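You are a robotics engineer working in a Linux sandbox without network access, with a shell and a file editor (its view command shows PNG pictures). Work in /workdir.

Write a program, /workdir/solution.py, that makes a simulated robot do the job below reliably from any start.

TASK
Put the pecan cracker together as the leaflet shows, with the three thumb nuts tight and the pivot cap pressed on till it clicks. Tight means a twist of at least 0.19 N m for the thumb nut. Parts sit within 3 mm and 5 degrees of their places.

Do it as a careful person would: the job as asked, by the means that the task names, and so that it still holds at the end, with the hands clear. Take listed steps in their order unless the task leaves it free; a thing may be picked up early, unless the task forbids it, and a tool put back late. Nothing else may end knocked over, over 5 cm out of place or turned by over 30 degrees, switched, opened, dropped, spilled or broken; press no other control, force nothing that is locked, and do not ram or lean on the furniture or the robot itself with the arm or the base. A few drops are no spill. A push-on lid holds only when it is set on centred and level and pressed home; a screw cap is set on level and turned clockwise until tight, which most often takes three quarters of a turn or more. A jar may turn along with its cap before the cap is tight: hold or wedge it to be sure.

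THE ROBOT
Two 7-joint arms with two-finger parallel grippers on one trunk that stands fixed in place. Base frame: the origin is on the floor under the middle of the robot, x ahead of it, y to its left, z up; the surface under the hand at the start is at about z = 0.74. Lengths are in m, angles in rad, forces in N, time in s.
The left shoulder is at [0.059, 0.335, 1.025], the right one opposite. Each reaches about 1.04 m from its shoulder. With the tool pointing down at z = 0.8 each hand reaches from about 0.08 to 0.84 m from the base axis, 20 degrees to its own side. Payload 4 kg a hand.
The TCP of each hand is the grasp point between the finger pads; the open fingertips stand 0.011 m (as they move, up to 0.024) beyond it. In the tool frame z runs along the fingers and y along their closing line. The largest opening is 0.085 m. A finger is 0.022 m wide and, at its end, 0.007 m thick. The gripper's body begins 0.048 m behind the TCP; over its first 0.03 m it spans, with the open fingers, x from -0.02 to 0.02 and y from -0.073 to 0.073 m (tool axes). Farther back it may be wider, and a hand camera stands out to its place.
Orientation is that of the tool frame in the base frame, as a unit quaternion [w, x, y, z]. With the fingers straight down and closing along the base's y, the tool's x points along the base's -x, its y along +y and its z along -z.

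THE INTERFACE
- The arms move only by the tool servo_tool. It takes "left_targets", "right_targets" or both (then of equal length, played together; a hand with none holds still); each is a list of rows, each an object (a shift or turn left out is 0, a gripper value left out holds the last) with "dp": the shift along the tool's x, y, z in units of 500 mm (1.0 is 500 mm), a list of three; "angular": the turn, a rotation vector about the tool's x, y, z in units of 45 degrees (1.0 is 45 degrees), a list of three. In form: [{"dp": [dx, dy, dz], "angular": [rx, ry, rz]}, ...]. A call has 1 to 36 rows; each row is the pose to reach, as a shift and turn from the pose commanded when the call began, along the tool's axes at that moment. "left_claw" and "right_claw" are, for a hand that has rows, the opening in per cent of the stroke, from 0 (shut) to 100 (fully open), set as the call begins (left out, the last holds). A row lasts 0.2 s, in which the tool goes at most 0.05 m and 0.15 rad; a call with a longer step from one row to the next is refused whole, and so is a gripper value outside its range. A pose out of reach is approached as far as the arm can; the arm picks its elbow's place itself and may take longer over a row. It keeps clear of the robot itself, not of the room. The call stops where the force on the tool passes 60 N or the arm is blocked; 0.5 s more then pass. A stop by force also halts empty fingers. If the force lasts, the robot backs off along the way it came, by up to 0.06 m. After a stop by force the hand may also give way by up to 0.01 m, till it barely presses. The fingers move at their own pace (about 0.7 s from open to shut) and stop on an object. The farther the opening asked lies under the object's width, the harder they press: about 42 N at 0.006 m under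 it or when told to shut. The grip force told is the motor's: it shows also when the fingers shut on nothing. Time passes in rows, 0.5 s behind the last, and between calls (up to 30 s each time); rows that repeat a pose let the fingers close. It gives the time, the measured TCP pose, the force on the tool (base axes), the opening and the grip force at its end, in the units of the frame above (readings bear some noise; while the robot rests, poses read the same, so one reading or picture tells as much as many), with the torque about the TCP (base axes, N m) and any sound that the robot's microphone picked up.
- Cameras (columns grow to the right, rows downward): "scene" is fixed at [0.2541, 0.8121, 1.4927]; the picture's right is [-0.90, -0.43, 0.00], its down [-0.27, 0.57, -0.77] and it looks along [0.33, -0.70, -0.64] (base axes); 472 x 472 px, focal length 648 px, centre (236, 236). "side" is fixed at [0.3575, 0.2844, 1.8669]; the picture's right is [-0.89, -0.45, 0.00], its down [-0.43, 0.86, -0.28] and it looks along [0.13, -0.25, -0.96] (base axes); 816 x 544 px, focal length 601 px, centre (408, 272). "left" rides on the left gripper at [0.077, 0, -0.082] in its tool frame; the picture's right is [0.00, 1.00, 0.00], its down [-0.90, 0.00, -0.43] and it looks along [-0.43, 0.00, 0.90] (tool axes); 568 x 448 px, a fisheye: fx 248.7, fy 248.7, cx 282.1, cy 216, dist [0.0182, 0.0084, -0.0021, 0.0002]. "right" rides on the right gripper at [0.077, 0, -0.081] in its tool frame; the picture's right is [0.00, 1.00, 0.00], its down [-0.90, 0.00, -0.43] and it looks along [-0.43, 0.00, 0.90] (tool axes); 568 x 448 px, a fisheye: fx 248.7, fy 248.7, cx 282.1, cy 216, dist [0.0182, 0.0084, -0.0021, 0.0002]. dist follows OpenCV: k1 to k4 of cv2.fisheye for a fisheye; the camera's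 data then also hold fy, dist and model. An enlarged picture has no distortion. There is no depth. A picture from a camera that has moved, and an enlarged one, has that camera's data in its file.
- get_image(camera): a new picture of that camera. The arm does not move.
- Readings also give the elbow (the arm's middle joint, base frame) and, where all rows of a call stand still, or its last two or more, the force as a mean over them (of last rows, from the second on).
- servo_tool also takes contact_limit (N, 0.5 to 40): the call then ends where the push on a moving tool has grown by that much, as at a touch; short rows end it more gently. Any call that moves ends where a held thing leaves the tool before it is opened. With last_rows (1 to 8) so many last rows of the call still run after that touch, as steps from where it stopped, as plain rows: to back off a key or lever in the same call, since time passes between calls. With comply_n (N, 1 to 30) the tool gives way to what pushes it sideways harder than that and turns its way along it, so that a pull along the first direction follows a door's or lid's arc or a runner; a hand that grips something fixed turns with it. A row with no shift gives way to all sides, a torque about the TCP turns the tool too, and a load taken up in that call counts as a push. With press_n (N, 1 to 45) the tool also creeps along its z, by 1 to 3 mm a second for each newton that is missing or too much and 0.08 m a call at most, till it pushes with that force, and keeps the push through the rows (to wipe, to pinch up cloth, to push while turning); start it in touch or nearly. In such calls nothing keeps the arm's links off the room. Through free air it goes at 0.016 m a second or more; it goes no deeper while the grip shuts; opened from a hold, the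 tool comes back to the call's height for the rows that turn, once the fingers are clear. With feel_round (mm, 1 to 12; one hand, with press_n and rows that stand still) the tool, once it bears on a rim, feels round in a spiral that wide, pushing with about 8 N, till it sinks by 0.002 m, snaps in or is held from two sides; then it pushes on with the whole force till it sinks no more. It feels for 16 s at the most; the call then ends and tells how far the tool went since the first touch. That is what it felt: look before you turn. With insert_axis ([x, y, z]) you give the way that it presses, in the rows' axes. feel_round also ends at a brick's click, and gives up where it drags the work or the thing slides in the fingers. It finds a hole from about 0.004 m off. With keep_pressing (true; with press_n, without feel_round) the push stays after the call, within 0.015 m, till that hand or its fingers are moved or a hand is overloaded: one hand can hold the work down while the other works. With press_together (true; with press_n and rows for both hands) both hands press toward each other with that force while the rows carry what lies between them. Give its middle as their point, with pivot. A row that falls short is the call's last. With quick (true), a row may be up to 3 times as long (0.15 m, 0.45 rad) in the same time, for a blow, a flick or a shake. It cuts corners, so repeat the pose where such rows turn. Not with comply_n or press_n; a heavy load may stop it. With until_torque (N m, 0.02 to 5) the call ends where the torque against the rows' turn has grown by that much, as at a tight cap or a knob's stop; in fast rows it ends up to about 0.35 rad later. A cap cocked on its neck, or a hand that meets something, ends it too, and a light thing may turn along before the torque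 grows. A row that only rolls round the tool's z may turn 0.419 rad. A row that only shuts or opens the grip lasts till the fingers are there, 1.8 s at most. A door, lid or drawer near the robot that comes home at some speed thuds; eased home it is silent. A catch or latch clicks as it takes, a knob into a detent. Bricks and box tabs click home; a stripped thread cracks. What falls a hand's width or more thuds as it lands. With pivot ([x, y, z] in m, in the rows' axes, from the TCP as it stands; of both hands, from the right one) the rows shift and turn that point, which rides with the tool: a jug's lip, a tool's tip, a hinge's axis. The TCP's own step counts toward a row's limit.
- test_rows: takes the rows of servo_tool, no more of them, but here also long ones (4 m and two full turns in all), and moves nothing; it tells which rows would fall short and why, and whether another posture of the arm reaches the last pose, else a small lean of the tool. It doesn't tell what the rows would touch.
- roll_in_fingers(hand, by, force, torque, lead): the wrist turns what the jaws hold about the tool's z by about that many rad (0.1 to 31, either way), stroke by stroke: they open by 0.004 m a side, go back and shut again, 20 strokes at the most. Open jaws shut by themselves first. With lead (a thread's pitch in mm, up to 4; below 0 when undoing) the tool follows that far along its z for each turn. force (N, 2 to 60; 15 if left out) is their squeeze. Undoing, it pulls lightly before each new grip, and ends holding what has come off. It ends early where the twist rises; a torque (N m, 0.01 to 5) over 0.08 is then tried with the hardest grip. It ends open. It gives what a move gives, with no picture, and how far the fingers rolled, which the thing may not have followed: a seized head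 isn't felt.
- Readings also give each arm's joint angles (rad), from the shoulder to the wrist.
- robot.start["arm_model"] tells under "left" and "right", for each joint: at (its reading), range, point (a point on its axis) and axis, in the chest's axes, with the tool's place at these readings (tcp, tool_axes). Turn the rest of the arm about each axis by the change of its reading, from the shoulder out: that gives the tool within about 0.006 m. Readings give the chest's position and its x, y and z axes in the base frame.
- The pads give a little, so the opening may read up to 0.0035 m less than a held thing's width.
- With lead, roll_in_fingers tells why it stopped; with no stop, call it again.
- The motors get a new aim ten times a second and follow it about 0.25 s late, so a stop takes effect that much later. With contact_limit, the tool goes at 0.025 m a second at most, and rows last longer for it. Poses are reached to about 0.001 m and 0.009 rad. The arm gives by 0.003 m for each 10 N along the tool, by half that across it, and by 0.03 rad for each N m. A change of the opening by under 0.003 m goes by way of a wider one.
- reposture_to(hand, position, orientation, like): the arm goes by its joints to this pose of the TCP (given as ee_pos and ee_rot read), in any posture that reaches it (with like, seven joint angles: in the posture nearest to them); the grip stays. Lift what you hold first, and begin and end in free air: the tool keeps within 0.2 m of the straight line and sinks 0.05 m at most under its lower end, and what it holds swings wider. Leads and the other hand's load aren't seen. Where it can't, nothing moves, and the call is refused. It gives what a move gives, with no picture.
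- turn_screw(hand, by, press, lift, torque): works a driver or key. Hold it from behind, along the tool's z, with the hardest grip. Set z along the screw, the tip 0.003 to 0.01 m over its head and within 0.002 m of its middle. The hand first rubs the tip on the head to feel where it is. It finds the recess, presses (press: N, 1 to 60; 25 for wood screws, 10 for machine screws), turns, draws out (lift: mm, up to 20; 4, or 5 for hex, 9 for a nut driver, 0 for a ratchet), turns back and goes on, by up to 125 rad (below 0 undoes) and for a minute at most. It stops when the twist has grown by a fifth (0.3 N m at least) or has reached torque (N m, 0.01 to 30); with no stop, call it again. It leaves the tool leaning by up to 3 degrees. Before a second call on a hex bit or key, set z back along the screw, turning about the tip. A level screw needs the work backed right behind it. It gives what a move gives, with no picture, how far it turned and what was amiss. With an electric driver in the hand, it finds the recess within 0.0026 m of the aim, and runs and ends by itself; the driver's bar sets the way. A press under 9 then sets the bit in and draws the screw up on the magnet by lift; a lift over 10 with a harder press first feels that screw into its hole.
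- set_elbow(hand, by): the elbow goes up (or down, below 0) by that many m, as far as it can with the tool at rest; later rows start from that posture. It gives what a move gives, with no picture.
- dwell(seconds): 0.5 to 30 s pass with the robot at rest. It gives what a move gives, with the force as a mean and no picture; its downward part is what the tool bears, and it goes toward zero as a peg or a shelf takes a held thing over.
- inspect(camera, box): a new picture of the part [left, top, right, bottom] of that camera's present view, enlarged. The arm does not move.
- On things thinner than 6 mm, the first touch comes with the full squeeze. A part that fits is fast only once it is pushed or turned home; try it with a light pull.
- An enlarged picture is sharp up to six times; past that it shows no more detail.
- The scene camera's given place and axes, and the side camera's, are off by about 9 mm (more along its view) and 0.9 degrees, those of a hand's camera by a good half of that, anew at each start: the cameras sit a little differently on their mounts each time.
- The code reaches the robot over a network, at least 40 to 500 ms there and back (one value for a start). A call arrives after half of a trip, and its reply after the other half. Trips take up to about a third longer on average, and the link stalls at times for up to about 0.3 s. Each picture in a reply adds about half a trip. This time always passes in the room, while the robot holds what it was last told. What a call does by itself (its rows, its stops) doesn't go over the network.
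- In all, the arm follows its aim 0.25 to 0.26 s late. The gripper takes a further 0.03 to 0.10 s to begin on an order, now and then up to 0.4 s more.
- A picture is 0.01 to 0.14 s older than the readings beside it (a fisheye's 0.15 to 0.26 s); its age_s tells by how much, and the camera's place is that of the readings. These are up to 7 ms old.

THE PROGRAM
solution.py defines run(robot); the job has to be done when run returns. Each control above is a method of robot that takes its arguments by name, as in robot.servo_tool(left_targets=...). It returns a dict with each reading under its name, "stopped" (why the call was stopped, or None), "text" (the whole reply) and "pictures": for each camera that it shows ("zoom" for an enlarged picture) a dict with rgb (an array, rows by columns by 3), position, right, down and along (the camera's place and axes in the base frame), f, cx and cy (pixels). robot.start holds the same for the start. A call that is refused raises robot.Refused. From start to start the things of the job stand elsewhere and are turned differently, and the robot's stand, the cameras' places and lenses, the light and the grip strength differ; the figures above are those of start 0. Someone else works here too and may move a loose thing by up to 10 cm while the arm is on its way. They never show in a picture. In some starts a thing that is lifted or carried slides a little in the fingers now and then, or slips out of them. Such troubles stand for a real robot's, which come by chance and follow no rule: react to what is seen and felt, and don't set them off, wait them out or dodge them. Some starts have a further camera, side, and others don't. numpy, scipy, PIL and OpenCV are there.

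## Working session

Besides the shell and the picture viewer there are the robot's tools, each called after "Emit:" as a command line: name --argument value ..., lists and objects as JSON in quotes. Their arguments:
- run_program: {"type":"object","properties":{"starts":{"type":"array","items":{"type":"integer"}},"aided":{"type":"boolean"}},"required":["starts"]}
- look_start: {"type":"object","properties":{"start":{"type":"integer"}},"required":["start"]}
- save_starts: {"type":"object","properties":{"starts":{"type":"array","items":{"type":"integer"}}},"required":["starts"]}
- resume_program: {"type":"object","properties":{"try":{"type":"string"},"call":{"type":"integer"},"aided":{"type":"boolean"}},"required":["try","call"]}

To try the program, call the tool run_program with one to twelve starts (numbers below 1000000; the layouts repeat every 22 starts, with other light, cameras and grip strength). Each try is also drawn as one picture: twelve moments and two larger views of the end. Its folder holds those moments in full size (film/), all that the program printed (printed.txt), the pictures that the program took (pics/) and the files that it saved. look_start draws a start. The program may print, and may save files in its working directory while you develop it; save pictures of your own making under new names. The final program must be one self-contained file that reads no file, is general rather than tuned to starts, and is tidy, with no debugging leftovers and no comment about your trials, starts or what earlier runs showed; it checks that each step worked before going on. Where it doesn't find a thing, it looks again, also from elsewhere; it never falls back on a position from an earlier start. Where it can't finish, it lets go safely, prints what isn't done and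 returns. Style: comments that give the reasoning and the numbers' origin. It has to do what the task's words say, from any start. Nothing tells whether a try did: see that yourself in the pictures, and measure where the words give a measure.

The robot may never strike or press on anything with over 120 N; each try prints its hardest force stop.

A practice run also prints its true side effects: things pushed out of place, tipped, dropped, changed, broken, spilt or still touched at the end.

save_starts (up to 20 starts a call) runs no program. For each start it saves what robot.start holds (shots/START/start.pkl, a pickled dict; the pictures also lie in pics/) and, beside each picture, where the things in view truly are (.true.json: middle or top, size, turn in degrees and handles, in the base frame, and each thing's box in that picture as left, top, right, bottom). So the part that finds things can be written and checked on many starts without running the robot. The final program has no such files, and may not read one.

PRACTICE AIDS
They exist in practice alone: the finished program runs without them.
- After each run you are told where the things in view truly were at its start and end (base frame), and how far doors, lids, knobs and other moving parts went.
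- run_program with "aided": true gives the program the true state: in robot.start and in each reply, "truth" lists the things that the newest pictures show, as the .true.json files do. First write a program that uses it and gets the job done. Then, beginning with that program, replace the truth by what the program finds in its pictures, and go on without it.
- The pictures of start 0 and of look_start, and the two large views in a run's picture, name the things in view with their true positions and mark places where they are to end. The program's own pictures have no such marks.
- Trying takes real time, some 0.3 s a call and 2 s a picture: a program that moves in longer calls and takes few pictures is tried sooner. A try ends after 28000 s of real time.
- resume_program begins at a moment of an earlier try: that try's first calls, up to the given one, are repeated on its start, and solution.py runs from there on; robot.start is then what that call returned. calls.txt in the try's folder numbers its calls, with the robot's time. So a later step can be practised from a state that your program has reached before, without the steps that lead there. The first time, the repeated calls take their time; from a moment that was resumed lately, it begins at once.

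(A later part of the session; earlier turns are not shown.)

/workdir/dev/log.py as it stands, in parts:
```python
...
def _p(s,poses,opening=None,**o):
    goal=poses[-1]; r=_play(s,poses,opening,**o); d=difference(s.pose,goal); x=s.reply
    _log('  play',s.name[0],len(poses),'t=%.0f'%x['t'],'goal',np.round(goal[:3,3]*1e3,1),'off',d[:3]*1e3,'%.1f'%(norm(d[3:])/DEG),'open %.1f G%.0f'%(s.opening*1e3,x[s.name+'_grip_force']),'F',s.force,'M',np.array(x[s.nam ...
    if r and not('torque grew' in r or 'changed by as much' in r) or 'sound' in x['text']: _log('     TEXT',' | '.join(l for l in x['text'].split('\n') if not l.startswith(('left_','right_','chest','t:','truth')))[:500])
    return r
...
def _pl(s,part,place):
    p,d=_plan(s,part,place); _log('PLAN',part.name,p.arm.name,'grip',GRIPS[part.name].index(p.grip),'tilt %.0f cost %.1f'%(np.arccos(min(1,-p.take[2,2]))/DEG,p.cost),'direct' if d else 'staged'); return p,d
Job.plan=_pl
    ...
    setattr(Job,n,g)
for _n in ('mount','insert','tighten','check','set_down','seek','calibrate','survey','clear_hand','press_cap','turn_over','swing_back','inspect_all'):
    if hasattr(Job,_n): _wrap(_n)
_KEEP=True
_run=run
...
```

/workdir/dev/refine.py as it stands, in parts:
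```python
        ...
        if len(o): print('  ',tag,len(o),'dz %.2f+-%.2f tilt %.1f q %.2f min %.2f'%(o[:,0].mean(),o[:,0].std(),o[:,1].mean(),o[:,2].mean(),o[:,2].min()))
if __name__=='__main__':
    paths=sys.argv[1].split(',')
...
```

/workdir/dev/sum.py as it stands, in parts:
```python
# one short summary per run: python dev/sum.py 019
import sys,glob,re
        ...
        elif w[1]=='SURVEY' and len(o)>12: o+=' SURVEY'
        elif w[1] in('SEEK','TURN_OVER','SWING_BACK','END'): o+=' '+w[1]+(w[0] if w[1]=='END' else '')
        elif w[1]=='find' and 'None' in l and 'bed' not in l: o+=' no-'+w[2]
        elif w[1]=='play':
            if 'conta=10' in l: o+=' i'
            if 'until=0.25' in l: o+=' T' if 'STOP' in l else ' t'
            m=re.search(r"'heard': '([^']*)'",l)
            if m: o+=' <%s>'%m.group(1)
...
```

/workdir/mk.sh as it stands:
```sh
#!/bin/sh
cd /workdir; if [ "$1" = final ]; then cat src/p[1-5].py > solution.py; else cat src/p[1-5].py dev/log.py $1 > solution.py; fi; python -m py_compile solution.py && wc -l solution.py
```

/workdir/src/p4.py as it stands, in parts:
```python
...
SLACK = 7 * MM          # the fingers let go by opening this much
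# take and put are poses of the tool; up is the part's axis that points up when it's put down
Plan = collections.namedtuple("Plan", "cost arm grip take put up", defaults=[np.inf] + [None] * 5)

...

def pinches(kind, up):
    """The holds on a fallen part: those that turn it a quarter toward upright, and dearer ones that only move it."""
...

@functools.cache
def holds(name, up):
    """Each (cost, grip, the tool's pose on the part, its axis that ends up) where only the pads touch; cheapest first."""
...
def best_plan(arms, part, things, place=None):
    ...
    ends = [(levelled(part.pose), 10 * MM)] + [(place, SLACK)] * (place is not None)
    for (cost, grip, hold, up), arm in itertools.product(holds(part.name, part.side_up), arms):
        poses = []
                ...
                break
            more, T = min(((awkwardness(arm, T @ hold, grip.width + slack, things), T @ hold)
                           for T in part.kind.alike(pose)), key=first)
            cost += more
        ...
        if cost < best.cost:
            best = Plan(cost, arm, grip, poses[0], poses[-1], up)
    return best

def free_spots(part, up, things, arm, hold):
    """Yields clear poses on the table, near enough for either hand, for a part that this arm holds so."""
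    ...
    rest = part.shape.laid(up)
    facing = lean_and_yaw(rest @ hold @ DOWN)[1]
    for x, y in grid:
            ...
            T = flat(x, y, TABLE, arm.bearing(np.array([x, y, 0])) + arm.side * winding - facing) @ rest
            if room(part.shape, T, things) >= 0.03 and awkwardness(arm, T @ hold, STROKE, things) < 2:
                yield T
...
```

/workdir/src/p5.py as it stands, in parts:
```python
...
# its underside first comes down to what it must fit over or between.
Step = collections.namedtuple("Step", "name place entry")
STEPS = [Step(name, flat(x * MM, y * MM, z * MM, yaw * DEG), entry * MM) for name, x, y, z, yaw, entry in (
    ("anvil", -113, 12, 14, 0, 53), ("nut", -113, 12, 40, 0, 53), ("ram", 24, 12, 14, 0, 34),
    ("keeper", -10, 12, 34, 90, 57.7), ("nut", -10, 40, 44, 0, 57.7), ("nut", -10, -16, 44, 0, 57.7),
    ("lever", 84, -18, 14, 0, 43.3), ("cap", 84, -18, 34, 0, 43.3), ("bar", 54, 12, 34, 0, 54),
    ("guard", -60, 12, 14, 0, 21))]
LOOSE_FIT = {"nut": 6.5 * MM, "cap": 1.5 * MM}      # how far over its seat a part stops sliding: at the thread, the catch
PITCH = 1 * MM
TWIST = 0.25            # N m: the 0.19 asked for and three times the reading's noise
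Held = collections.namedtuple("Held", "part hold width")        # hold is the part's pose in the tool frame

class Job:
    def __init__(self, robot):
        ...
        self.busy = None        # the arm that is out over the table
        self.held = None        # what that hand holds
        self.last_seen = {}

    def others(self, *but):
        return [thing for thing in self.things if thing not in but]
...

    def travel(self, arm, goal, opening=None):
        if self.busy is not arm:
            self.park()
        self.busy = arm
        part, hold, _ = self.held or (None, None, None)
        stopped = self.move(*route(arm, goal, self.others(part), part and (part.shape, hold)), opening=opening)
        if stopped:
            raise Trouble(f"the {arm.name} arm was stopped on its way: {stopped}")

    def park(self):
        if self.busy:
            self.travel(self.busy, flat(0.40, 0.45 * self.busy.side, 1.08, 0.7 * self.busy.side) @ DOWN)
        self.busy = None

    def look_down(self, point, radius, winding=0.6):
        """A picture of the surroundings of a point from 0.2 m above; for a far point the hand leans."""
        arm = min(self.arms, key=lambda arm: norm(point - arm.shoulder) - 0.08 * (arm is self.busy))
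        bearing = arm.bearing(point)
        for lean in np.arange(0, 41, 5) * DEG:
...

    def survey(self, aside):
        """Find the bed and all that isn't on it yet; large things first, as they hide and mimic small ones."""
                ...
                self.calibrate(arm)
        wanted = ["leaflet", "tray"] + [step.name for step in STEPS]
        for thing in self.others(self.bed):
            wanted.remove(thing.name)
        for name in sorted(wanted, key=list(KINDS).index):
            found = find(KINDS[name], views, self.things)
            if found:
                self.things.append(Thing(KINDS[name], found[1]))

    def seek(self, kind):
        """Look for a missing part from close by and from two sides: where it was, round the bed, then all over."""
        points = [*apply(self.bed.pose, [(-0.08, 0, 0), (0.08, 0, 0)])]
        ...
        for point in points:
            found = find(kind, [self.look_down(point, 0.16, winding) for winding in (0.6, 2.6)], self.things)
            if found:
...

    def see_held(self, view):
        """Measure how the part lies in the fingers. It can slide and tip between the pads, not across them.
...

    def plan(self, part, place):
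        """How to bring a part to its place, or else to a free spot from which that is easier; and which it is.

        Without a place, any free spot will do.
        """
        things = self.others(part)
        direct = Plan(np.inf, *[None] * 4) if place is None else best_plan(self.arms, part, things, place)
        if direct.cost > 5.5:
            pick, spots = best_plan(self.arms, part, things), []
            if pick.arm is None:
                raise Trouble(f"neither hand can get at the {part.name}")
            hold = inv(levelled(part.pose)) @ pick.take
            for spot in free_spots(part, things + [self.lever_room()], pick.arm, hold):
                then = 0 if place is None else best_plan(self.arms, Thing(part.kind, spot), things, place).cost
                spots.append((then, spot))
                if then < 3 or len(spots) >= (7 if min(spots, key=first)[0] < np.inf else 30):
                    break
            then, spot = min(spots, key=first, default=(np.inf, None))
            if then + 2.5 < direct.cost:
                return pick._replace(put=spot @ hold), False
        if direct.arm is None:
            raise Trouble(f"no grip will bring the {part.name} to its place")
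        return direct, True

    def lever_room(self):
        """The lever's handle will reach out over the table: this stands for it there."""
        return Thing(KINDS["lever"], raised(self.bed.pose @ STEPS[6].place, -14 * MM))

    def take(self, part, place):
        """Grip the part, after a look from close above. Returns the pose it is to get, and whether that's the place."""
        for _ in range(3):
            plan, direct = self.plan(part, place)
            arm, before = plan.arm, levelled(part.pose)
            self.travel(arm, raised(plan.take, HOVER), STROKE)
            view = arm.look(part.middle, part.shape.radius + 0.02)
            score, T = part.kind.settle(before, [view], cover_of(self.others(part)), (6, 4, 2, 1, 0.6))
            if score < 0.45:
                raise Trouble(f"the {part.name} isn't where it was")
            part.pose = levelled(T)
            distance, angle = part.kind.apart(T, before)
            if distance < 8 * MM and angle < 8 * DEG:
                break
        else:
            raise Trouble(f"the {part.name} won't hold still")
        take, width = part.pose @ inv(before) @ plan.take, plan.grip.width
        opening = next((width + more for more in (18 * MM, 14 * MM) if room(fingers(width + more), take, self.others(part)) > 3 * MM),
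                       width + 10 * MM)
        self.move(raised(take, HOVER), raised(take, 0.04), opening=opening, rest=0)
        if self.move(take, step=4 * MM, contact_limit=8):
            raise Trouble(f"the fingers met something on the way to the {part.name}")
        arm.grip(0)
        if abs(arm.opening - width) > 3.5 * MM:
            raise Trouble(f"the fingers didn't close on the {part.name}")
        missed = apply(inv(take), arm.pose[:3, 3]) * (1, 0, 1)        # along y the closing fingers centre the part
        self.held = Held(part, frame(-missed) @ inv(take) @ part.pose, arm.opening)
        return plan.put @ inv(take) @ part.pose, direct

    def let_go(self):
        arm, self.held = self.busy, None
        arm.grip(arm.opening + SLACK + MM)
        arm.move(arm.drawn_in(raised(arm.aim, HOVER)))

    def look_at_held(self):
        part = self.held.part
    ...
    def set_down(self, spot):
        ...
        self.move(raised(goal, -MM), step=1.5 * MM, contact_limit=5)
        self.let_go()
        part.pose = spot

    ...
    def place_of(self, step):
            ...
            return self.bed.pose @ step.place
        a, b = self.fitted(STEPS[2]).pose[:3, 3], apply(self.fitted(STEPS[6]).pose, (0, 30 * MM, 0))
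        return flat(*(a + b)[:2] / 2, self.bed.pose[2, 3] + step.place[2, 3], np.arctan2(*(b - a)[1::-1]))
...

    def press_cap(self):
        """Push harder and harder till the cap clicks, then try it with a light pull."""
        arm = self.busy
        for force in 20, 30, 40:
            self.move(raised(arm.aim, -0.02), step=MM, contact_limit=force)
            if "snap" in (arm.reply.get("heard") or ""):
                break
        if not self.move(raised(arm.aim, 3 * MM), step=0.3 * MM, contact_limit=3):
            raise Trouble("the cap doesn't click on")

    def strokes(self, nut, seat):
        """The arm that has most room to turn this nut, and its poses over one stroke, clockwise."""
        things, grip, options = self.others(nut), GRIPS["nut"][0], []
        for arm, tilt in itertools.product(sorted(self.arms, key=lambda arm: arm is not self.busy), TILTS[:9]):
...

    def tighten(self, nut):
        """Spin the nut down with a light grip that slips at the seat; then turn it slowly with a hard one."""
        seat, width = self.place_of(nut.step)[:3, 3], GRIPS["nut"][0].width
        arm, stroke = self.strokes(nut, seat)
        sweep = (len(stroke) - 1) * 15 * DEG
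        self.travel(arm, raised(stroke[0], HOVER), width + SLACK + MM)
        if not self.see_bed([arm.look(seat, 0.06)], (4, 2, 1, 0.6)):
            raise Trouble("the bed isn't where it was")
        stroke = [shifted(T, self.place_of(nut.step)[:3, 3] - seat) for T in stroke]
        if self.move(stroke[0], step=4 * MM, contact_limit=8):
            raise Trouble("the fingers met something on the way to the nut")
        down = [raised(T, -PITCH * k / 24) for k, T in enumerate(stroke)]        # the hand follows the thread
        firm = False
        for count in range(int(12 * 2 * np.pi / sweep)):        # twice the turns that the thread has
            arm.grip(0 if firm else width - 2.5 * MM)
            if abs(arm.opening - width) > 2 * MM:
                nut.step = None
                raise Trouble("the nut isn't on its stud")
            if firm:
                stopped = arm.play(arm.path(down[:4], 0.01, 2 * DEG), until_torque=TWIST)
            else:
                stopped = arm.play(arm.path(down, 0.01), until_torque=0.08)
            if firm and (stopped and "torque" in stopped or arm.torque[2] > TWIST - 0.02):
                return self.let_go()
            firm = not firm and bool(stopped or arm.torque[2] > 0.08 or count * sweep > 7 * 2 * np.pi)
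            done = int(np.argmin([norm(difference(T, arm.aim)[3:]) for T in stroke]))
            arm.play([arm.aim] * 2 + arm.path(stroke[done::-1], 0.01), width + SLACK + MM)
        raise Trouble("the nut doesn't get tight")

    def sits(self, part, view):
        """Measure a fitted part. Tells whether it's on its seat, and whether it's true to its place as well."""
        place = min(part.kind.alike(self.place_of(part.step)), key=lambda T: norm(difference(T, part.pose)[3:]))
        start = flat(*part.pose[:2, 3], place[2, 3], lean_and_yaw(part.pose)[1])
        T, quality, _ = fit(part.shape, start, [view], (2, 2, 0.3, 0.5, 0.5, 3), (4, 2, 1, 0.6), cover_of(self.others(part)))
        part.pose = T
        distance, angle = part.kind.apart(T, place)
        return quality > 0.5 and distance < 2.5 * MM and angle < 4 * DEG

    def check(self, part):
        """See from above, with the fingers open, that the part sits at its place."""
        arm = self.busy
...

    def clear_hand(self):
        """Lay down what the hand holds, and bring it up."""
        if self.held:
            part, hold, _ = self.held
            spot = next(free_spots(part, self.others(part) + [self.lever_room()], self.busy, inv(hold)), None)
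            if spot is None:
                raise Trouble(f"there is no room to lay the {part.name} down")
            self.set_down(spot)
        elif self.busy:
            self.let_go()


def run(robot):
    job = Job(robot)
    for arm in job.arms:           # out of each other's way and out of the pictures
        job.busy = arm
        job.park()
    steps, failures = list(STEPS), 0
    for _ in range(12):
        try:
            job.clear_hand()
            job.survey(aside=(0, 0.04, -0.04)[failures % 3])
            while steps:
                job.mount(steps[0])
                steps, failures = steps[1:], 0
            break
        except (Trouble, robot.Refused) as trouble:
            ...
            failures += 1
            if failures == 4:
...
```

```bash
cd /workdir && cp src/p5.py out/p5_old.py && python - <<'E'
s=open('src/p5.py').read()
def sub(a,b):
    global s
    assert s.count(a)==1,(s.count(a),a); s=s.replace(a,b)
def cut(a,b,new):
    global s
    i=s.index(a); j=s.index(b,i) if b else len(s); s=s[:i]+new+s[j:]
sub('''TWIST = 0.25            # N m: the 0.19 asked for and three times the reading's noise
''','''TIGHT = 0.19            # N m, as asked
JITTER = 0.02           # N m: the noise of a torque reading
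''')
sub('''        self.last_seen = {}
''','''        self.last_seen = {}     # by name: where to begin looking for a thing that's missing
        self.dropped = set()    # the names of parts that have fallen, and so may lie any way up
''')
sub('''                self.held = None
                raise Trouble(f"the {part.name} slipped out of the fingers")
''','''                self.held = None
                self.dropped.add(part.name)
                raise Trouble(f"the {part.name} slipped out of the fingers")
''')
cut('    def travel(self','    def look_down','''    def travel(self, arm, goal, opening=None):
        if goal is not arm.home:
            self.park(other for other in self.arms if other is not arm)
        self.busy = arm
        part, hold, _ = self.held or (None, None, None)
        way = route(arm, goal, self.others(part), part and (part.shape, hold))
        stopped = self.move(*way, opening=opening, step=0.03 if part else 0.04)
        if stopped:
            arm.shunned.append(goal)
            raise Trouble(f"the {arm.name} arm was stopped on its way: {stopped}")

    def park(self, arms):
        for arm in arms:
            if norm(arm.pose[:3, 3] - arm.home[:3, 3]) > 0.01:
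                self.travel(arm, arm.home)
                self.busy = None

''')
sub('''        wanted = ["leaflet", "tray"] + [step.name for step in STEPS]
''','''        self.see_fallen_in(next(step for step in STEPS if not self.fitted(step)))
        wanted = ["leaflet", "tray"] + [step.name for step in STEPS]
''')
sub('''            found = find(KINDS[name], views, self.things)
            if found:
                self.things.append(Thing(KINDS[name], found[1]))
''','''            found = find(KINDS[name], views, self.things, name in self.dropped)
            if found:
                self.things.append(Thing(KINDS[name], found[1]))

    def see_fallen_in(self, step):
        """A part that slipped out over its place may have dropped into it, where a search of the table can't find it."""
        if step.name in self.dropped:
            kind, place = KINDS[step.name], raised(self.place_of(step), LOOSE_FIT.get(step.name, 0))
            view = self.look_down(apply(place, kind.shape.middle), kind.shape.radius + 0.04)
            score, T = kind.settle(place, [view], cover_of(self.things), (4, 2, 1, 0.6))
            if score > 0.7:
                self.things.append(Thing(kind, T))
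''')
sub('''        self.see_fallen_in(next(step for step in STEPS if not self.fitted(step)))
''','''        if not self.fitted(step):
            self.see_fallen_in(step)
''')
sub("def survey(self, aside):","def survey(self, step, aside):")
sub('''for winding in (0.6, 2.6)], self.things)''','''for winding in (0.6, 2.6)], self.things, True)''')
sub('''            if found:
                self.things.append(Thing(kind, found[1]))
                return self.things[-1]
''','''            if found:
                self.things.append(Thing(kind, found[1]))
                self.dropped.add(kind.name)
                return self.things[-1]
''')
sub('''    def see_held(self, view):''','''    def see_loose(self, part, view):
        """Measure where a part lies, and which way up if it may have fallen."""
        kind, others = part.kind, self.others(part)
        starts = [levelled(part.pose)]
        if part.name in self.dropped:
            starts += [levelled(T) for rest in kind.rests for _, T in matches(kind, [view], others, rest)]
        score, T = max((kind.settle(T, [view], cover_of(others), (6, 4, 2, 1, 0.6)) for T in starts), key=first)
        if score < 0.45:
            raise Trouble(f"the {part.name} isn't where it was")
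        part.pose = levelled(T)

    def see_held(self, view):''')
cut('    def plan(self','    def lever_room','''    def plan(self, part, place):
        """How to bring a part to its place, or else to a free spot from which that is easier; and which it is.

        Without a place, any free spot will do. A fallen part always goes to a free spot, turned on the way.
        """
        things, direct = self.others(part), Plan()
        if place is not None and part.side_up[2] == 1:
            direct = best_plan(self.arms, part, things, place)
        if direct.cost > 5.5:       # about what it's worth to set a part down and take it anew
            pick, spots = best_plan(self.arms, part, things), []
            if pick.arm is None:
                raise Trouble(f"neither hand can get at the {part.name}")
            hold = inv(levelled(part.pose)) @ pick.take
            for spot in free_spots(part, pick.up, things + [self.lever_room()], pick.arm, hold):
                then = best_plan(self.arms, Thing(part.kind, spot), things, place if pick.up[2] == 1 else None).cost
                spots.append((then, spot))
                if then < 3 or len(spots) >= (7 if min(spots, key=first)[0] < np.inf else 30):
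                    break
            then, spot = min(spots, key=first, default=(np.inf, None))
            if then + 2.5 < direct.cost:
                return pick._replace(put=spot @ hold), False
        if direct.arm is None:
            raise Trouble(f"no grip will bring the {part.name} to its place")
        return direct, True

''')
cut('    def take(self','    def let_go','''    def take(self, part, place):
        """Grip the part, after a look from close above. Returns the pose it is to get, and whether that's the place."""
        for _ in range(4):
            plan, direct = self.plan(part, place)
            before = levelled(part.pose)
            self.travel(plan.arm, raised(plan.take, HOVER), STROKE)
            self.see_loose(part, plan.arm.look(part.middle, part.shape.radius + 0.02))
            part.pose = min(part.kind.alike(part.pose), key=lambda T: norm(difference(T, before)[3:]))
            distance, angle = part.kind.apart(part.pose, before)
            if distance < 8 * MM and angle < 8 * DEG:
                self.grasp(part, part.pose @ inv(before) @ plan.take, plan.grip.width)
                return plan.put @ inv(plan.take) @ before, direct
        raise Trouble(f"the {part.name} won't hold still")

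    def grasp(self, part, take, width):
        """Come down from above, as wide open as there is room for, and close the fingers."""
        arm, things = self.busy, self.others(part)
        more = next((more for more in (18, 14) if room(fingers(width + more * MM), take, things) > 3 * MM), 10)
        self.move(raised(take, HOVER), raised(take, 0.04), opening=width + more * MM, rest=0)
        if self.move(take, step=4 * MM, contact_limit=8):
            arm.shunned.append(take)
            raise Trouble(f"the fingers met something on the way to the {part.name}")
        arm.grip(0)
        if abs(arm.opening - width) > 3.5 * MM:
            raise Trouble(f"the fingers didn't close on the {part.name}")
        missed = apply(inv(take), arm.pose[:3, 3]) * (1, 0, 1)        # along y the closing fingers centre the part
        self.held = Held(part, frame(-missed) @ inv(take) @ part.pose, arm.opening)

''')
cut('    def press_cap','    def strokes','''    def press_cap(self):
        """Push the cap home, and try it with a light pull.

        The arm yields some 0.8 mm a newton, so the push aims deep enough that the force is what ends it.
        """
        arm = self.busy
        for force in 18, 26, 34:
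            self.move(raised(arm.aim, -0.025 - force * MM), step=1.5 * MM, contact_limit=force)
            if self.move(raised(arm.aim, 8 * MM), step=0.5 * MM, contact_limit=3):
                return
        raise Trouble("the cap doesn't click on")

''')
cut('    def tighten','    def clear_hand','''    def tighten(self, nut):
        """Run the nut down in quick strokes; from its seat on, turn it in small steps and read the twist at each.

        The fingers slip round a nut that is tight, so even the hardest grip doesn't strip the thread.
        """
        seat, width = self.place_of(nut.step)[:3, 3], GRIPS["nut"][0].width
        arm, stroke = self.strokes(nut, seat)
        self.travel(arm, raised(stroke[0], HOVER), width + SLACK + MM)
        if not self.see_bed([arm.look(seat, 0.06)], (4, 2, 1, 0.6)):
            raise Trouble("the bed isn't where it was")
        stroke = [shifted(T, self.place_of(nut.step)[:3, 3] - seat) for T in stroke]
        seat = self.place_of(nut.step)[:3, 3]
        if self.move(stroke[0], step=4 * MM, contact_limit=8):
            raise Trouble("the fingers met something on the way to the nut")
        down = [raised(T, -PITCH * k / 24) for k, T in enumerate(stroke)]        # the hand follows the thread
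        turns, seated, twists = 0, False, []
        while turns < 11:           # the thread has six and a half
            arm.grip(0)
            if abs(arm.opening - width) > 3 * MM:
                break
            if seated:      # two of the nut's twelve flats: as each passes the pads, the twist rises to a peak
                twists.append(self.wring(arm.path(down[:5], 0.01, 7.6 * DEG), seat))
                seated = twists[-1] > TIGHT - 2.5 * JITTER
                if twists[-1] > TIGHT + 4.5 * JITTER or sum(twist > TIGHT + JITTER for twist in twists[-5:]) >= 3:
                    return self.let_go()
            else:
                seated = arm.play(arm.path(down, 0.01), until_torque=TIGHT - 2 * JITTER) or turns > 7
            done = int(np.argmin([norm(difference(T, arm.aim)[3:]) for T in stroke]))
            turns += max(done, 2) / 24
            arm.play([arm.aim] * 2 + arm.path(stroke[done::-1], 0.01), width + SLACK + MM)
        else:
            arm.grip(0)     # a nut that hasn't caught its thread comes off with a light pull, to be set on anew
            if arm.move(raised(arm.aim, 0.02), step=MM, contact_limit=3):
                raise Trouble("the nut doesn't get tight")
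            self.held = Held(nut, inv(stroke[0]) @ raised(self.place_of(nut.step), LOOSE_FIT["nut"]), arm.opening)
        nut.step = None
        self.dropped.add("nut")
        raise Trouble("the nut isn't on its thread")

    def wring(self, poses, axis):
        """Turn through the poses, one to a call, since a twist soon relaxes. Returns the highest twist about the axis."""
        arm, highest = self.busy, 0
        for T in poses:
            arm.play([T])
            highest = max(highest, arm.torque[2] + np.cross(arm.pose[:3, 3] - axis, arm.force)[2])
            if highest > TIGHT + 4.5 * JITTER:
                break
        return highest

    def see_fitted(self, part, view):
        """Measure a part that should lie on its seat. Returns how far its middle is from its place; infinite if unseen."""
        self.see_bed([view], (3, 2, 1, 0.6))
        place = min(part.kind.alike(self.place_of(part.step)), key=lambda T: norm(difference(T, part.pose)[3:]))
        start = flat(*part.pose[:2, 3], place[2, 3], lean_and_yaw(part.pose)[1])
        T, quality, _ = fit(part.shape, start, [view], (2, 2, 0.3, 0.5, 0.5, 3), (6, 4, 2, 1, 0.6),
                            cover_of(self.others(part)))
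        if quality < 0.6 or part.kind.apart(T, place)[1] > (15 if part.name == "lever" else 4.5) * DEG:
            return np.inf
        part.pose = levelled(T)
        return norm(part.middle - apply(place, part.shape.middle))

    def check(self, part, there=False):
        """See that a part sits at its place, from where the hand is if it's there, else or if need be from elsewhere.

        The ram slides and the lever swings: half the error allowed is reason enough to set them right.
        """
        middle, radius = apply(self.place_of(part.step), part.shape.middle), part.shape.radius + 0.03
        for winding in [None] * there + [0.6, 2.6, 4.2]:
            off = self.see_fitted(part, self.look_down(middle, radius, winding) if winding else self.busy.look(middle, radius))
            if part.name in ("ram", "lever") and 1.5 * MM < off < np.inf and winding != 4.2:
                self.shove(part)
            elif off < 2.7 * MM:
                return
        if off == np.inf and not any(self.fitted(step) for step in STEPS[STEPS.index(part.step) + 1:]):
            part.step = None
            self.dropped.add(part.name)
        raise Trouble(f"the {part.name} doesn't sit at its place")

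    def shove(self, part):
        plan = best_plan(self.arms, part, self.others(part), self.place_of(part.step))
        if plan.arm:
            self.travel(plan.arm, raised(plan.take, HOVER), STROKE)
            self.grasp(part, plan.take, plan.grip.width)
            self.move(plan.put, step=MM, contact_limit=10)
            self.let_go()

    def fetch(self, step):
        """Get the step's part into a hand that can bring it to its place. Returns the pose it is to get there."""
        kind, place = KINDS[step.name], self.place_of(step)
        loose = [thing for thing in self.things if thing.kind is kind and not thing.step]
        part = min(loose, key=lambda thing: norm(thing.middle - place[:3, 3])) if loose else self.seek(kind)
        if step.name == "lever":
            for thing in self.others(part):
                if thing.name in GRIPS and not thing.step and thing.gap(LEVER, self.lever_room().pose) < 0.02:
                    self.set_down(self.take(thing, None)[0])
        for _ in range(6):          # at worst it's drawn near, turned twice and taken anew
            put, direct = self.take(part, place)
            if direct:
                return put
            self.set_down(put)
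        raise Trouble(f"no grip will bring the {part.name} to its place")

    def mount(self, step):
        """Do one step of the leaflet. Nut and cap are tried by feel, the other parts by eye."""
        part, fresh = self.fitted(step), not self.fitted(step)
        if fresh:
            if step.name == "bar":      # its pins may have moved while the cap went on
                self.check(self.fitted(LEVER_STEP))
                self.check(self.fitted(RAM_STEP))
            self.insert(step, self.fetch(step))
            part = self.held.part
            if step.name == "cap":
                self.press_cap()
            self.let_go(STROKE)
            part.step = step
        if step.name in ("nut", "cap"):
            part.pose = self.place_of(step)
            if step.name == "nut":
                self.tighten(part)
        else:
            self.check(part, there=fresh)
        if step.name == "bar":          # through it, the lever now sets the ram
            self.check(self.fitted(LEVER_STEP))

''')
cut('    def let_go','    def look_at_held','''    def let_go(self):
        arm, self.held = self.busy, None
        arm.grip(arm.opening + SLACK + MM)
        arm.move(arm.drawn_in(raised(arm.aim, HOVER)))

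''')
sub("            self.let_go(STROKE)\n","            self.let_go()\n")
sub('''        for winding in [None] * there + [0.6, 2.6, 4.2]:
''','''        if there:
            self.busy.grip(STROKE)
        for winding in [None] * there + [0.6, 2.6, 4.2]:
''')
sub('''LOOSE_FIT =''','''RAM_STEP, LEVER_STEP = STEPS[2], STEPS[6]
LOOSE_FIT =''')
s=s.replace("self.fitted(STEPS[2])","self.fitted(RAM_STEP)").replace("self.fitted(STEPS[6])","self.fitted(LEVER_STEP)").replace("STEPS[6].place","LEVER_STEP.place")
sub('''Step = collections.namedtuple("Step", "name place entry")
STEPS = [Step(name, flat(x * MM, y * MM, z * MM, yaw * DEG), entry * MM) for name, x, y, z, yaw, entry in (
    ("anvil", -113, 12, 14, 0, 53), ("nut", -113, 12, 40, 0, 53), ("ram", 24, 12, 14, 0, 34),
    ("keeper", -10, 12, 34, 90, 57.7), ("nut", -10, 40, 44, 0, 57.7), ("nut", -10, -16, 44, 0, 57.7),
    ("lever", 84, -18, 14, 0, 43.3), ("cap", 84, -18, 34, 0, 43.3), ("bar", 54, 12, 34, 0, 54),
    ("guard", -60, 12, 14, 0, 21))]''','''Step = collections.namedtuple("Step", "number name place entry")
STEPS = [Step(k, name, flat(x * MM, y * MM, z * MM, yaw * DEG), entry * MM) for k, (name, x, y, z, yaw, entry) in enumerate((
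    ("anvil", -113, 12, 14, 0, 53), ("nut", -113, 12, 40, 0, 53), ("ram", 24, 12, 14, 0, 34),
    ("keeper", -10, 12, 34, 90, 57.7), ("nut", -10, 40, 44, 0, 57.7), ("nut", -10, -16, 44, 0, 57.7),
    ("lever", 84, -18, 14, 0, 43.3), ("cap", 84, -18, 34, 0, 43.3), ("bar", 54, 12, 34, 0, 54),
    ("guard", -60, 12, 14, 0, 21)))]''')
sub("STEPS[STEPS.index(part.step) + 1:]","STEPS[part.step.number + 1:]")
cut('    def clear_hand','','''    def clear_hand(self):
        """Lay down what the hand holds, and bring it up."""
        if self.held:
            part, hold, _ = self.held
            things = self.others(part) + [self.lever_room()]
            spot = next(free_spots(part, part.side_up, things, self.busy, inv(hold)), None)
            if spot is None:
                raise Trouble(f"there is no room to lay the {part.name} down")
            self.set_down(spot)
        elif self.busy:
            self.let_go()


def run(robot):
    """After any trouble the hand is cleared and the table looked over anew; a step gets eight tries."""
    job, steps, failures = Job(robot), list(STEPS), 0
    while failures < 11:            # the last three only serve to get the hands clear
        try:
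            job.clear_hand()
            if steps and failures < 8:
                job.survey(steps[0], aside=(0, 0.04, -0.04)[failures % 3])
                while steps:
                    job.mount(steps[0])
                    steps, failures = steps[1:], 0
            job.park(job.arms)
            break
        except (Trouble, robot.Refused) as trouble:
            print(f"Trouble: {trouble}.")
            failures += 1
    print("Not done: " + ", ".join(step.name for step in steps) + "." if steps else "The cracker is assembled.")
''')
open('src/p5.py','w').write(s)
s=open('dev/log.py').read()
s=s.replace("GRIPS[part.name].index(p.grip)","(GRIPS[part.name]+PINCHES.get(part.name,[])).index(p.grip)").replace("'turn_over','swing_back','inspect_all'","'shove','see_fallen_in'")
s=s.replace("_KEEP=True","""_wr=Job.wring
def _w(s,poses,axis):
    _S['quiet']=[]; r=_wr(s,poses,axis); _log('WRING %.2f'%r,_S.pop('quiet')); return r
Job.wring=_w
_KEEP=True""")
s=s.replace("x=s.reply\n","x=s.reply\n    if 'quiet' in _S and not r and not x.get('heard'): _S['quiet'].append(round(s.torque[2]*100)); return r\n")
open('dev/log.py','w').write(s)
s=open('dev/sum.py').read()
s=s.replace("('SEEK','TURN_OVER','SWING_BACK','END')","('SEEK','SHOVE','END')").replace("            if 'until=0.25' in l: o+=' T' if 'STOP' in l else ' t'\n","").replace("        elif w[1]=='find'","        elif w[1]=='WRING': o+=' w'+w[2][2:]\n        elif w[1]=='find'")
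open('dev/sum.py','w').write(s)
E
./mk.sh && python -m pyflakes solution.py 2>/dev/null | head
```

```text
1476 solution.py
```

```bash
cd /workdir && python - <<'E'
def sub(f,a,b):
    s=open(f).read(); assert s.count(a)==1,(f,s.count(a),a); open(f,'w').write(s.replace(a,b))
f='src/p4.py'
sub(f,'''# take and put are poses of the tool; up is the part's axis that points up when it's put down
Plan = collections.namedtuple("Plan", "cost arm grip take put up", defaults=[np.inf] + [None] * 5)''',
'''# The tool's pose on the part, the part's poses when taken and put, and its axis that points up when it's put.
Plan = collections.namedtuple("Plan", "cost arm grip tool take put up", defaults=[np.inf] + [None] * 6)''')
sub(f,'''            more, T = min(((awkwardness(arm, T @ hold, grip.width + slack, things), T @ hold)
                           for T in part.kind.alike(pose)), key=first)''','''            more, T = min(((awkwardness(arm, T @ tool, grip.width + slack, things), T)
                           for T in part.kind.alike(pose)), key=first)''')
sub(f,"for (cost, grip, hold, up), arm in","for (cost, grip, tool, up), arm in")
sub(f,"Plan(cost, arm, grip, poses[0], poses[-1], up)","Plan(cost, arm, grip, tool, poses[0], poses[-1], up)")
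sub(f,"def free_spots(part, up, things, arm, hold):","def free_spots(part, up, things, arm, tool):")
sub(f,"rest @ hold @ DOWN","rest @ tool @ DOWN")
sub(f,"awkwardness(arm, T @ hold, STROKE","awkwardness(arm, T @ tool, STROKE")
s=open(f).read(); i=s.index('def pinches'); j=s.index('@functools.cache\ndef holds'); s=s[:i]+s[i:j].replace('hold =','tool =').replace('hold[','tool[').replace('(hold,','(tool,').replace(', hold,',', tool,')+s[j:]; open(f,'w').write(s)
f='src/p5.py'
sub(f,'''            hold = inv(levelled(part.pose)) @ pick.take
''','')
sub(f,"pick.arm, hold):","pick.arm, pick.tool):")
sub(f,"pick._replace(put=spot @ hold)","pick._replace(put=spot)")
sub(f,'''            before = levelled(part.pose)
            self.travel(plan.arm, raised(plan.take, HOVER), STROKE)
''','''            part.pose = plan.take
            self.travel(plan.arm, raised(plan.take @ plan.tool, HOVER), STROKE)
''')
sub(f,'''            part.pose = min(part.kind.alike(part.pose), key=lambda T: norm(difference(T, before)[3:]))
            distance, angle = part.kind.apart(part.pose, before)
            if distance < 8 * MM and angle < 8 * DEG:
                self.grasp(part, part.pose @ inv(before) @ plan.take, plan.grip.width)
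                return plan.put @ inv(plan.take) @ before, direct
''','''            change = difference(part.pose, plan.take)
            if norm(change[:3]) < 8 * MM and norm(change[3:]) < 8 * DEG:
                self.grasp(part, part.pose @ plan.tool, plan.grip.width)
                return plan.put, direct
''')
sub(f,'''        starts = [levelled(part.pose)]
        if part.name in self.dropped:
            starts += [levelled(T) for rest in kind.rests for _, T in matches(kind, [view], others, rest)]
        score, T = max((kind.settle(T, [view], cover_of(others), (6, 4, 2, 1, 0.6)) for T in starts), key=first)
        if score < 0.45:
            raise Trouble(f"the {part.name} isn't where it was")
        part.pose = levelled(T)
''','''        score, pose = kind.settle(part.pose, [view], cover_of(others), (6, 4, 2, 1, 0.6))
        for rest in kind.rests * (part.name in self.dropped):
            for _, T in matches(kind, [view], others, rest):
                rival, T = kind.settle(levelled(T), [view], cover_of(others), (2, 1, 0.6))
                if rival > score + 0.03:
                    score, pose = rival, T
        if score < 0.45:
            raise Trouble(f"the {part.name} isn't where it was")
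        if not kind.period and pose[:3, 2] @ part.pose[:3, 2] > np.cos(DEG):        # a round part has no heading
            pose[:3, :3] = part.pose[:3, :3]
        part.pose = levelled(pose)
''')
sub(f,'''            self.travel(plan.arm, raised(plan.take, HOVER), STROKE)
            self.grasp(part, plan.take, plan.grip.width)
            self.move(plan.put, step=MM, contact_limit=10)
''','''            self.travel(plan.arm, raised(plan.take @ plan.tool, HOVER), STROKE)
            self.grasp(part, plan.take @ plan.tool, plan.grip.width)
            self.move(plan.put @ plan.tool, step=MM, contact_limit=10)
''')
sub('dev/log.py','-p.take[2,2]','-(p.take@p.tool)[2,2]')
E
cat > dev/t8.py <<'E'
from off import *
LEAF={0:(0.83,0.03,-87),1:(.82,.01,-86),2:(.85,-.03,-90),3:(.83,.04,-85),4:(.82,.03,-92),5:(.84,.01,-90),6:(.82,.05,-95),7:(.84,.06,-91),8:(.84,-.11,-90),9:(.84,.10,-87),10:(.83,.09,-90),11:(.85,-.01,-89),12:(.84,-.06,-88),13:(.83,.01,-91),14:(.81,.14,-87),15:(.84,.15,-89),16:(.87,-.16,-85),17:(.84,-.1,-89),18:(.84,0,-90),19:(.84,-.1,-88),20:(.82,0,-91),21:(.84,0,-89)}
def fakejob(n):
    j=Job.__new__(Job); j.arms=[FakeArm('left'),FakeArm('right')]; j.busy=j.held=None
    for a in j.arms: a.shunned=[]
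    j.things=[Thing(KINDS[k],T) for k,T in tposes(n)]; j.bed=[t for t in j.things if t.name=='bed'][0]
    x,y,a=LEAF[n]; j.things.append(Thing(KINDS['leaflet'],flat(x,y,TABLE,a*DEG)))
    return j
def desc(part,p):
    return '%s%d/%d(%.1f)'%(p.arm.name[0],(GRIPS[part.name]+PINCHES.get(part.name,[])).index(p.grip),round(np.arccos(min(1,-(p.take@p.tool)[2,2]))/DEG),p.cost)
if __name__=='__main__':
  flip=sys.argv[1]=='f'; rng=np.random.default_rng(1)
  for n in map(int,sys.argv[1+flip:]):
    j=fakejob(n); o='%d'%n; t0=time.time()
    for st in STEPS:
        loose=[t for t in j.things if t.name==st.name and not t.step]
        if not loose: o+=' | no '+st.name; j.things.append(Thing(KINDS[st.name],j.bed.pose@st.place)); j.things[-1].step=st; continue
        part=min(loose,key=lambda t:norm(t.middle-j.place_of(st)[:3,3])); o+=' | '+st.name[:3]
        if flip and len(part.kind.rests)>1:
            k=rng.integers(1,len(part.kind.rests)); part.pose=flat(*part.middle[:2],part.pose[2,3],rng.uniform(0,6.3))@part.kind.rests[k]; o+='~%d'%k
        if st.name=='lever':
            for th in j.others(part):
                if th.name in GRIPS and not th.step and th.gap(LEVER,j.lever_room().pose)<0.02:
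                    p,d=j.plan(th,None); th.pose=p.put; o+=' [%s %s]'%(th.name,desc(th,p))
        for _ in range(6):
            try: p,d=j.plan(part,j.place_of(st))
            except Trouble as e: o+=' FAIL'; break
            o+=' '+desc(part,p)
            if d: break
            part.pose=p.put; o+='>'
        part.pose=j.place_of(st); part.step=st
    print(o,'t=%.0f'%(time.time()-t0),flush=True)
E
cd dev; export OMP_NUM_THREADS=1; (python t8.py $(seq 0 21) > /tmp/o1 2>&1 &  python t8.py f $(seq 0 21) > /tmp/o2 2>&1; wait); grep -c . /tmp/o1; grep "FAIL\|Error" /tmp/o1; sed 's/([0-9.]*)//g' /tmp/o2
```

```text
22
0 | anv~2 l3/65> r0/0 | nut~2 r2/65> l0/0 | ram~2 l3/65> l0/0 | kee l1/0 | nut~2 r2/0> l2/65> l0/0 | nut~1 l2/65> r2/65> l0/0 | lev r1/8> l0/8 | cap~2 r2/0> l2/65> r0/4 | bar l0/0 | gua~1 l3/65> r3/65> l0/0 t=32
1 | anv~1 l3/65> r3/65> l0/0 | nut~2 l2/65> l0/0 | ram~1 l3/22> r3/65> l0/8 | kee l1/4 | nut~1 r2/65> l2/65> l0/8 | nut~1 l2/65> r2/65> l0/0 | lev r0/0 | cap~2 r2/0> l2/65> r0/0 | bar r0/8 | gua~1 l3/65> r3/65> l0/0 t=18
2 | anv~1 l2/12> r3/65> l3/65> r0/4 | nut~1 l2/65> r2/65> r0/4 | ram~2 l3/0> l3/65> r0/0 | kee l1/4 | nut~2 r2/0> l2/65> r0/0 | nut~2 l2/0> r2/65> r0/0 | lev r0/4 | cap~1 r2/65> l2/65> r0/0 | bar r0/0 | gua~2 l3/0> r3/65> r0/0 t=19
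3 | anv~3 l3/0> r3/65> l0/0 | nut~1 r2/65> l2/65> l0/0 | ram~2 l3/0> l3/65> l0/0 | kee l1/0 | nut~1 r2/65> l2/65> l0/0 | nut~1 r2/65> l2/65> l0/0 | lev l0/22> r0/0 | cap~1 l2/65> r2/65> r0/0 | bar l0/0 | gua~1 r3/65> l3/65> l0/0 t=13
4 | anv~1 r3/65> l3/0> r3/65> l0/0 | nut~2 l2/17> l2/65> l0/0 | ram~2 l3/0> l3/65> r0/0 | kee l0/28> l1/0 | nut~2 l2/65> l0/0 | nut~1 r2/65> r2/0> r2/65> l0/0 | lev r0/0 | cap~1 r2/65> l2/0> r2/65> r0/0 | bar r0/0 | gua~3 r2/65> l0/0 t=12
5 | anv~4 l2/65> l0/0 | nut~1 l2/65> r2/65> l0/0 | ram~1 l3/65> l0/0 | kee l1/0 | nut~2 FAIL | nut~2 r2/0> l2/65> l0/0 | lev r0/0 | cap~2 l2/65> r0/0 | bar r0/0 | gua~1 l3/65> r3/65> l0/0 t=11
6 | anv~2 r3/65> r0/0 | nut~2 r2/0> l2/65> r0/0 | ram~1 l3/65> l0/0 | kee l1/0 | nut~1 l2/65> r2/65> l0/0 | nut~2 r2/65> r0/0 | lev r0/0> r0/8 | cap~2 l2/0> r2/65> r0/4 | bar r0/4 | gua~2 l3/0> r3/65> r0/0 t=39
7 | anv~4 l2/0> r2/65> l0/0 | nut~2 l2/0> r2/65> l0/0 | ram~1 r3/65> l0/0 | kee l0/17> l1/0 | nut~2 r2/65> l0/0 | nut~2 r2/0> l2/65> l0/0 | lev r0/28> l0/12 | cap~1 r2/65> l2/65> l0/8 | bar l0/0 | gua~1 l3/65> r3/65> l0/0 t=28
8 | anv~4 l2/65> l0/0 | nut~2 r2/0> l2/65> r0/0 | ram~1 l3/0> l3/65> r0/0 | kee l0/4> r1/0 | nut~1 FAIL | nut~1 l2/65> l2/0> r2/65> r0/0 | lev [guard l0/17] r0/22> l0/0 | cap~2 r2/0> l2/65> r0/0 | bar r0/0 | gua~2 l3/0> r3/65> r0/0 t=22
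9 | anv~1 l3/65> r3/65> l0/0 | nut~2 r2/0> l2/65> l0/0 | ram~1 l3/4> r3/65> l0/0 | kee l1/17> l1/0 | nut~1 l2/65> r2/65> l0/0 | nut~2 r2/0> r2/65> l0/0 | lev l0/17> l0/0 | cap~2 r2/0> r2/65> l0/0 | bar l0/0 | gua~3 l2/65> l0/0 t=13
10 | anv~2 l3/0> r3/65> l0/0 | nut~1 r2/65> l2/65> l0/0 | ram~2 r3/65> l0/0 | kee l1/40> l1/0 | nut~2 r2/0> l2/65> l0/0 | nut~1 r2/65> l2/65> l0/0 | lev r0/0 | cap~1 l2/65> r2/65> l0/0 | bar l0/0 | gua~1 l3/8> r3/65> l3/65> l0/0 t=10
11 | anv~3 r3/65> l0/0 | nut~1 l2/65> r2/65> l0/0 | ram~1 l3/0> r3/65> l0/0 | kee l0/8> l1/0 | nut~1 r2/65> l2/65> l0/0 | nut~2 r2/0> l2/65> l0/0 | lev r0/4 | cap~2 r2/0> l2/65> r0/0 | bar r0/4 | gua~2 l3/0> r3/65> l0/0 t=10
12 | anv~1 l3/65> r3/65> l0/0 | nut~1 l2/65> r2/65> l0/0 | ram~1 l3/0> r3/65> l0/0 | kee l1/4 | nut~1 r2/65> l2/65> l0/0 | nut~1 r2/65> l2/65> l0/0 | lev r0/0 | cap~2 r2/65> l0/0 | bar l0/0 | gua~3 l2/0> r2/65> l0/0 t=13
13 | anv~4 r2/65> r0/0 | nut~2 r2/4> l2/65> l0/0 | ram~2 l3/65> l0/0 | kee l0/22> l1/0 | nut~1 r2/65> l2/65> l0/0 | nut~1 r2/65> l2/65> l0/0 | lev r2/34> l0/0 | cap~2 l2/65> l0/0 | bar r0/4 | gua~2 l3/4> r3/65> l0/0 t=15
14 | anv~4 l2/0> r2/65> l0/0 | nut~2 l2/0> r2/65> l0/0 | ram~1 FAIL | kee l1/22> l1/0 | nut~2 r2/65> l0/0 | nut~2 l2/65> l0/0 | lev r0/0 | cap~2 FAIL | bar r0/0 | gua~3 l2/0> r2/65> l0/0 t=13
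15 | anv~1 l3/65> r3/65> l0/0 | nut~1 r2/65> l2/65> l0/0 | ram~2 l3/0> l3/0> l3/0> l3/0> l3/0> l3/0> | kee l1/0 | nut~1 r2/65> l2/65> l0/0 | nut~2 r2/0> r2/65> l0/0 | lev l0/0 | cap~2 r2/0> l2/65> l0/0 | bar l0/0 | gua~1 l2/65> r2/65> l0/0 t=14
16 | anv~4 r2/65> r0/22 | nut~1 r2/65> l2/65> l0/12 | ram~2 l3/0> l3/65> r0/0 | kee l0/40> r1/4 | nut~1 r2/65> l2/65> r0/8 | nut~1 r2/65> l2/65> r0/0 | lev r0/0 | cap~1 r2/65> l2/65> r0/0 | bar r0/0 | gua~1 l2/65> r2/65> r0/12 t=35
17 | anv~2 r3/0> l3/65> r0/0 | nut~2 r2/0> l2/65> l0/0 | ram~2 r3/65> l0/0 | kee l1/0 | nut~1 r2/65> l2/65> l0/0 | nut~2 r2/0> l2/65> l0/0 | lev r2/0> l0/0 | cap~1 r2/65> l2/65> l0/0 | bar r0/0 | gua~3 l2/65> l0/0 t=20
18 | anv~1 r3/65> r3/0> r3/65> l0/0 | nut~2 l2/65> r0/0 | ram~1 l3/65> r0/0 | kee l1/17> r1/0 | nut~1 l2/65> r2/0> r2/65> r0/0 | nut~1 r2/65> r2/0> r2/65> r0/0 | lev [cap r0/0] r0/0 | cap~1 l2/65> r2/0> r2/65> r0/0 | bar r0/0 | gua~3 l2/0> r2/65> r0/0 t=23
19 | anv~1 r3/65> l3/65> r0/8 | nut~1 r2/65> l2/65> r0/8 | ram~1 l3/65> r0/0 | kee r1/4 | nut~1 r2/65> l2/65> r0/0 | nut~2 r2/0> l2/65> r0/0 | lev r0/0 | cap~1 l2/65> r2/0> l2/65> r0/0 | bar r0/0 | gua~1 l2/65> r2/65> r0/0 t=29
20 | anv~3 l3/0> l3/65> l0/8 | nut~1 r2/65> l2/65> l0/8 | ram~2 FAIL | kee l1/0 | nut~2 r2/0> l2/65> l0/0 | nut~2 r2/65> l0/0 | lev l0/0 | cap~1 r2/65> l2/65> l0/0 | bar r0/0 | gua~2 l3/0> r3/65> l0/0 t=39
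21 | anv~3 l3/0> r3/65> r0/0 | nut~2 r2/0> l2/65> r0/0 | ram~1 l3/0> l3/0> l3/0> l3/0> l3/0> l3/0> | kee l1/4 | nut~2 r2/0> l2/65> l0/0 | nut~2 r2/65> l0/0 | lev [guard l0/0] r1/0 | cap~1 r2/65> r2/0> l2/65> l0/0 | bar l0/0 | gua~1 l3/65> r3/65> r0/0 t=29
```

```bash
cd /workdir && python - <<'E'
def sub(f,a,b):
    s=open(f).read(); assert s.count(a)==1,(f,s.count(a),a); open(f,'w').write(s.replace(a,b))
sub('src/p5.py',"(7 if min(spots, key=first)[0] < np.inf else 30)","(7 if min(spots, key=first)[0] < 8 else 40)")
E
cat > out/tumble.py <<'E'

_holds=holds; _TM={}; _done=set(); _fetch=Job.fetch
def holds(name,up):
    if _TM.get('name')!=name: return _holds(name,up)
    to=_TM['to']
    return [(0,g,t,np.array(to)) for c,g,t,then in _holds(name,to) if c==0 and then@np.array(up)>.5]
def _f(job,step):
    k=KINDS[step.name]
    if len(k.rests)>1 and (step.number not in _done) and step.number!=5:
        _done.add(step.number); rng=np.random.default_rng(int(job.bed.pose[0,3]*1e6)+step.number)
        loose=[t for t in job.things if t.kind is k and not t.step]
        if loose:
            part=min(loose,key=lambda t:norm(t.middle-job.place_of(step)[:3,3]))
            ups=[Thing(k,r).side_up for r in k.rests[1:]]; to=ups[rng.integers(len(ups))]
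            if step.number==1: to=ups[0]
            chain=[ups[-1],to] if to[2]<0 else [to]
            _log('TUMBLE',step.name,chain)
            try:
                if best_plan(job.arms,part,job.others(part)).cost>1 or part.middle[0]>.55: job.set_down(job.take(part,None)[0])
                for to in chain:
                    _TM.update(name=step.name,to=to)
                    p=best_plan(job.arms,part,job.others(part))
                    if not p.arm: _log('NO TUMBLE'); break
                    spot=next(free_spots(part,p.up,job.others(part)+[job.lever_room()],p.arm,p.tool),None)
                    if spot is None: _log('NO TUMBLE SPOT'); break
                    job.plan=lambda *a:(best_plan(job.arms,part,job.others(part))._replace(put=spot),False)
                    try: job.set_down(job.take(part,None)[0])
                    finally: del job.plan
            finally: _TM.clear(); job.dropped.add(step.name)
            raise Trouble('tumbled')
    return _fetch(job,step)
Job.fetch=_f
E
./mk.sh out/tumble.py
```

```text
1510 solution.py
```

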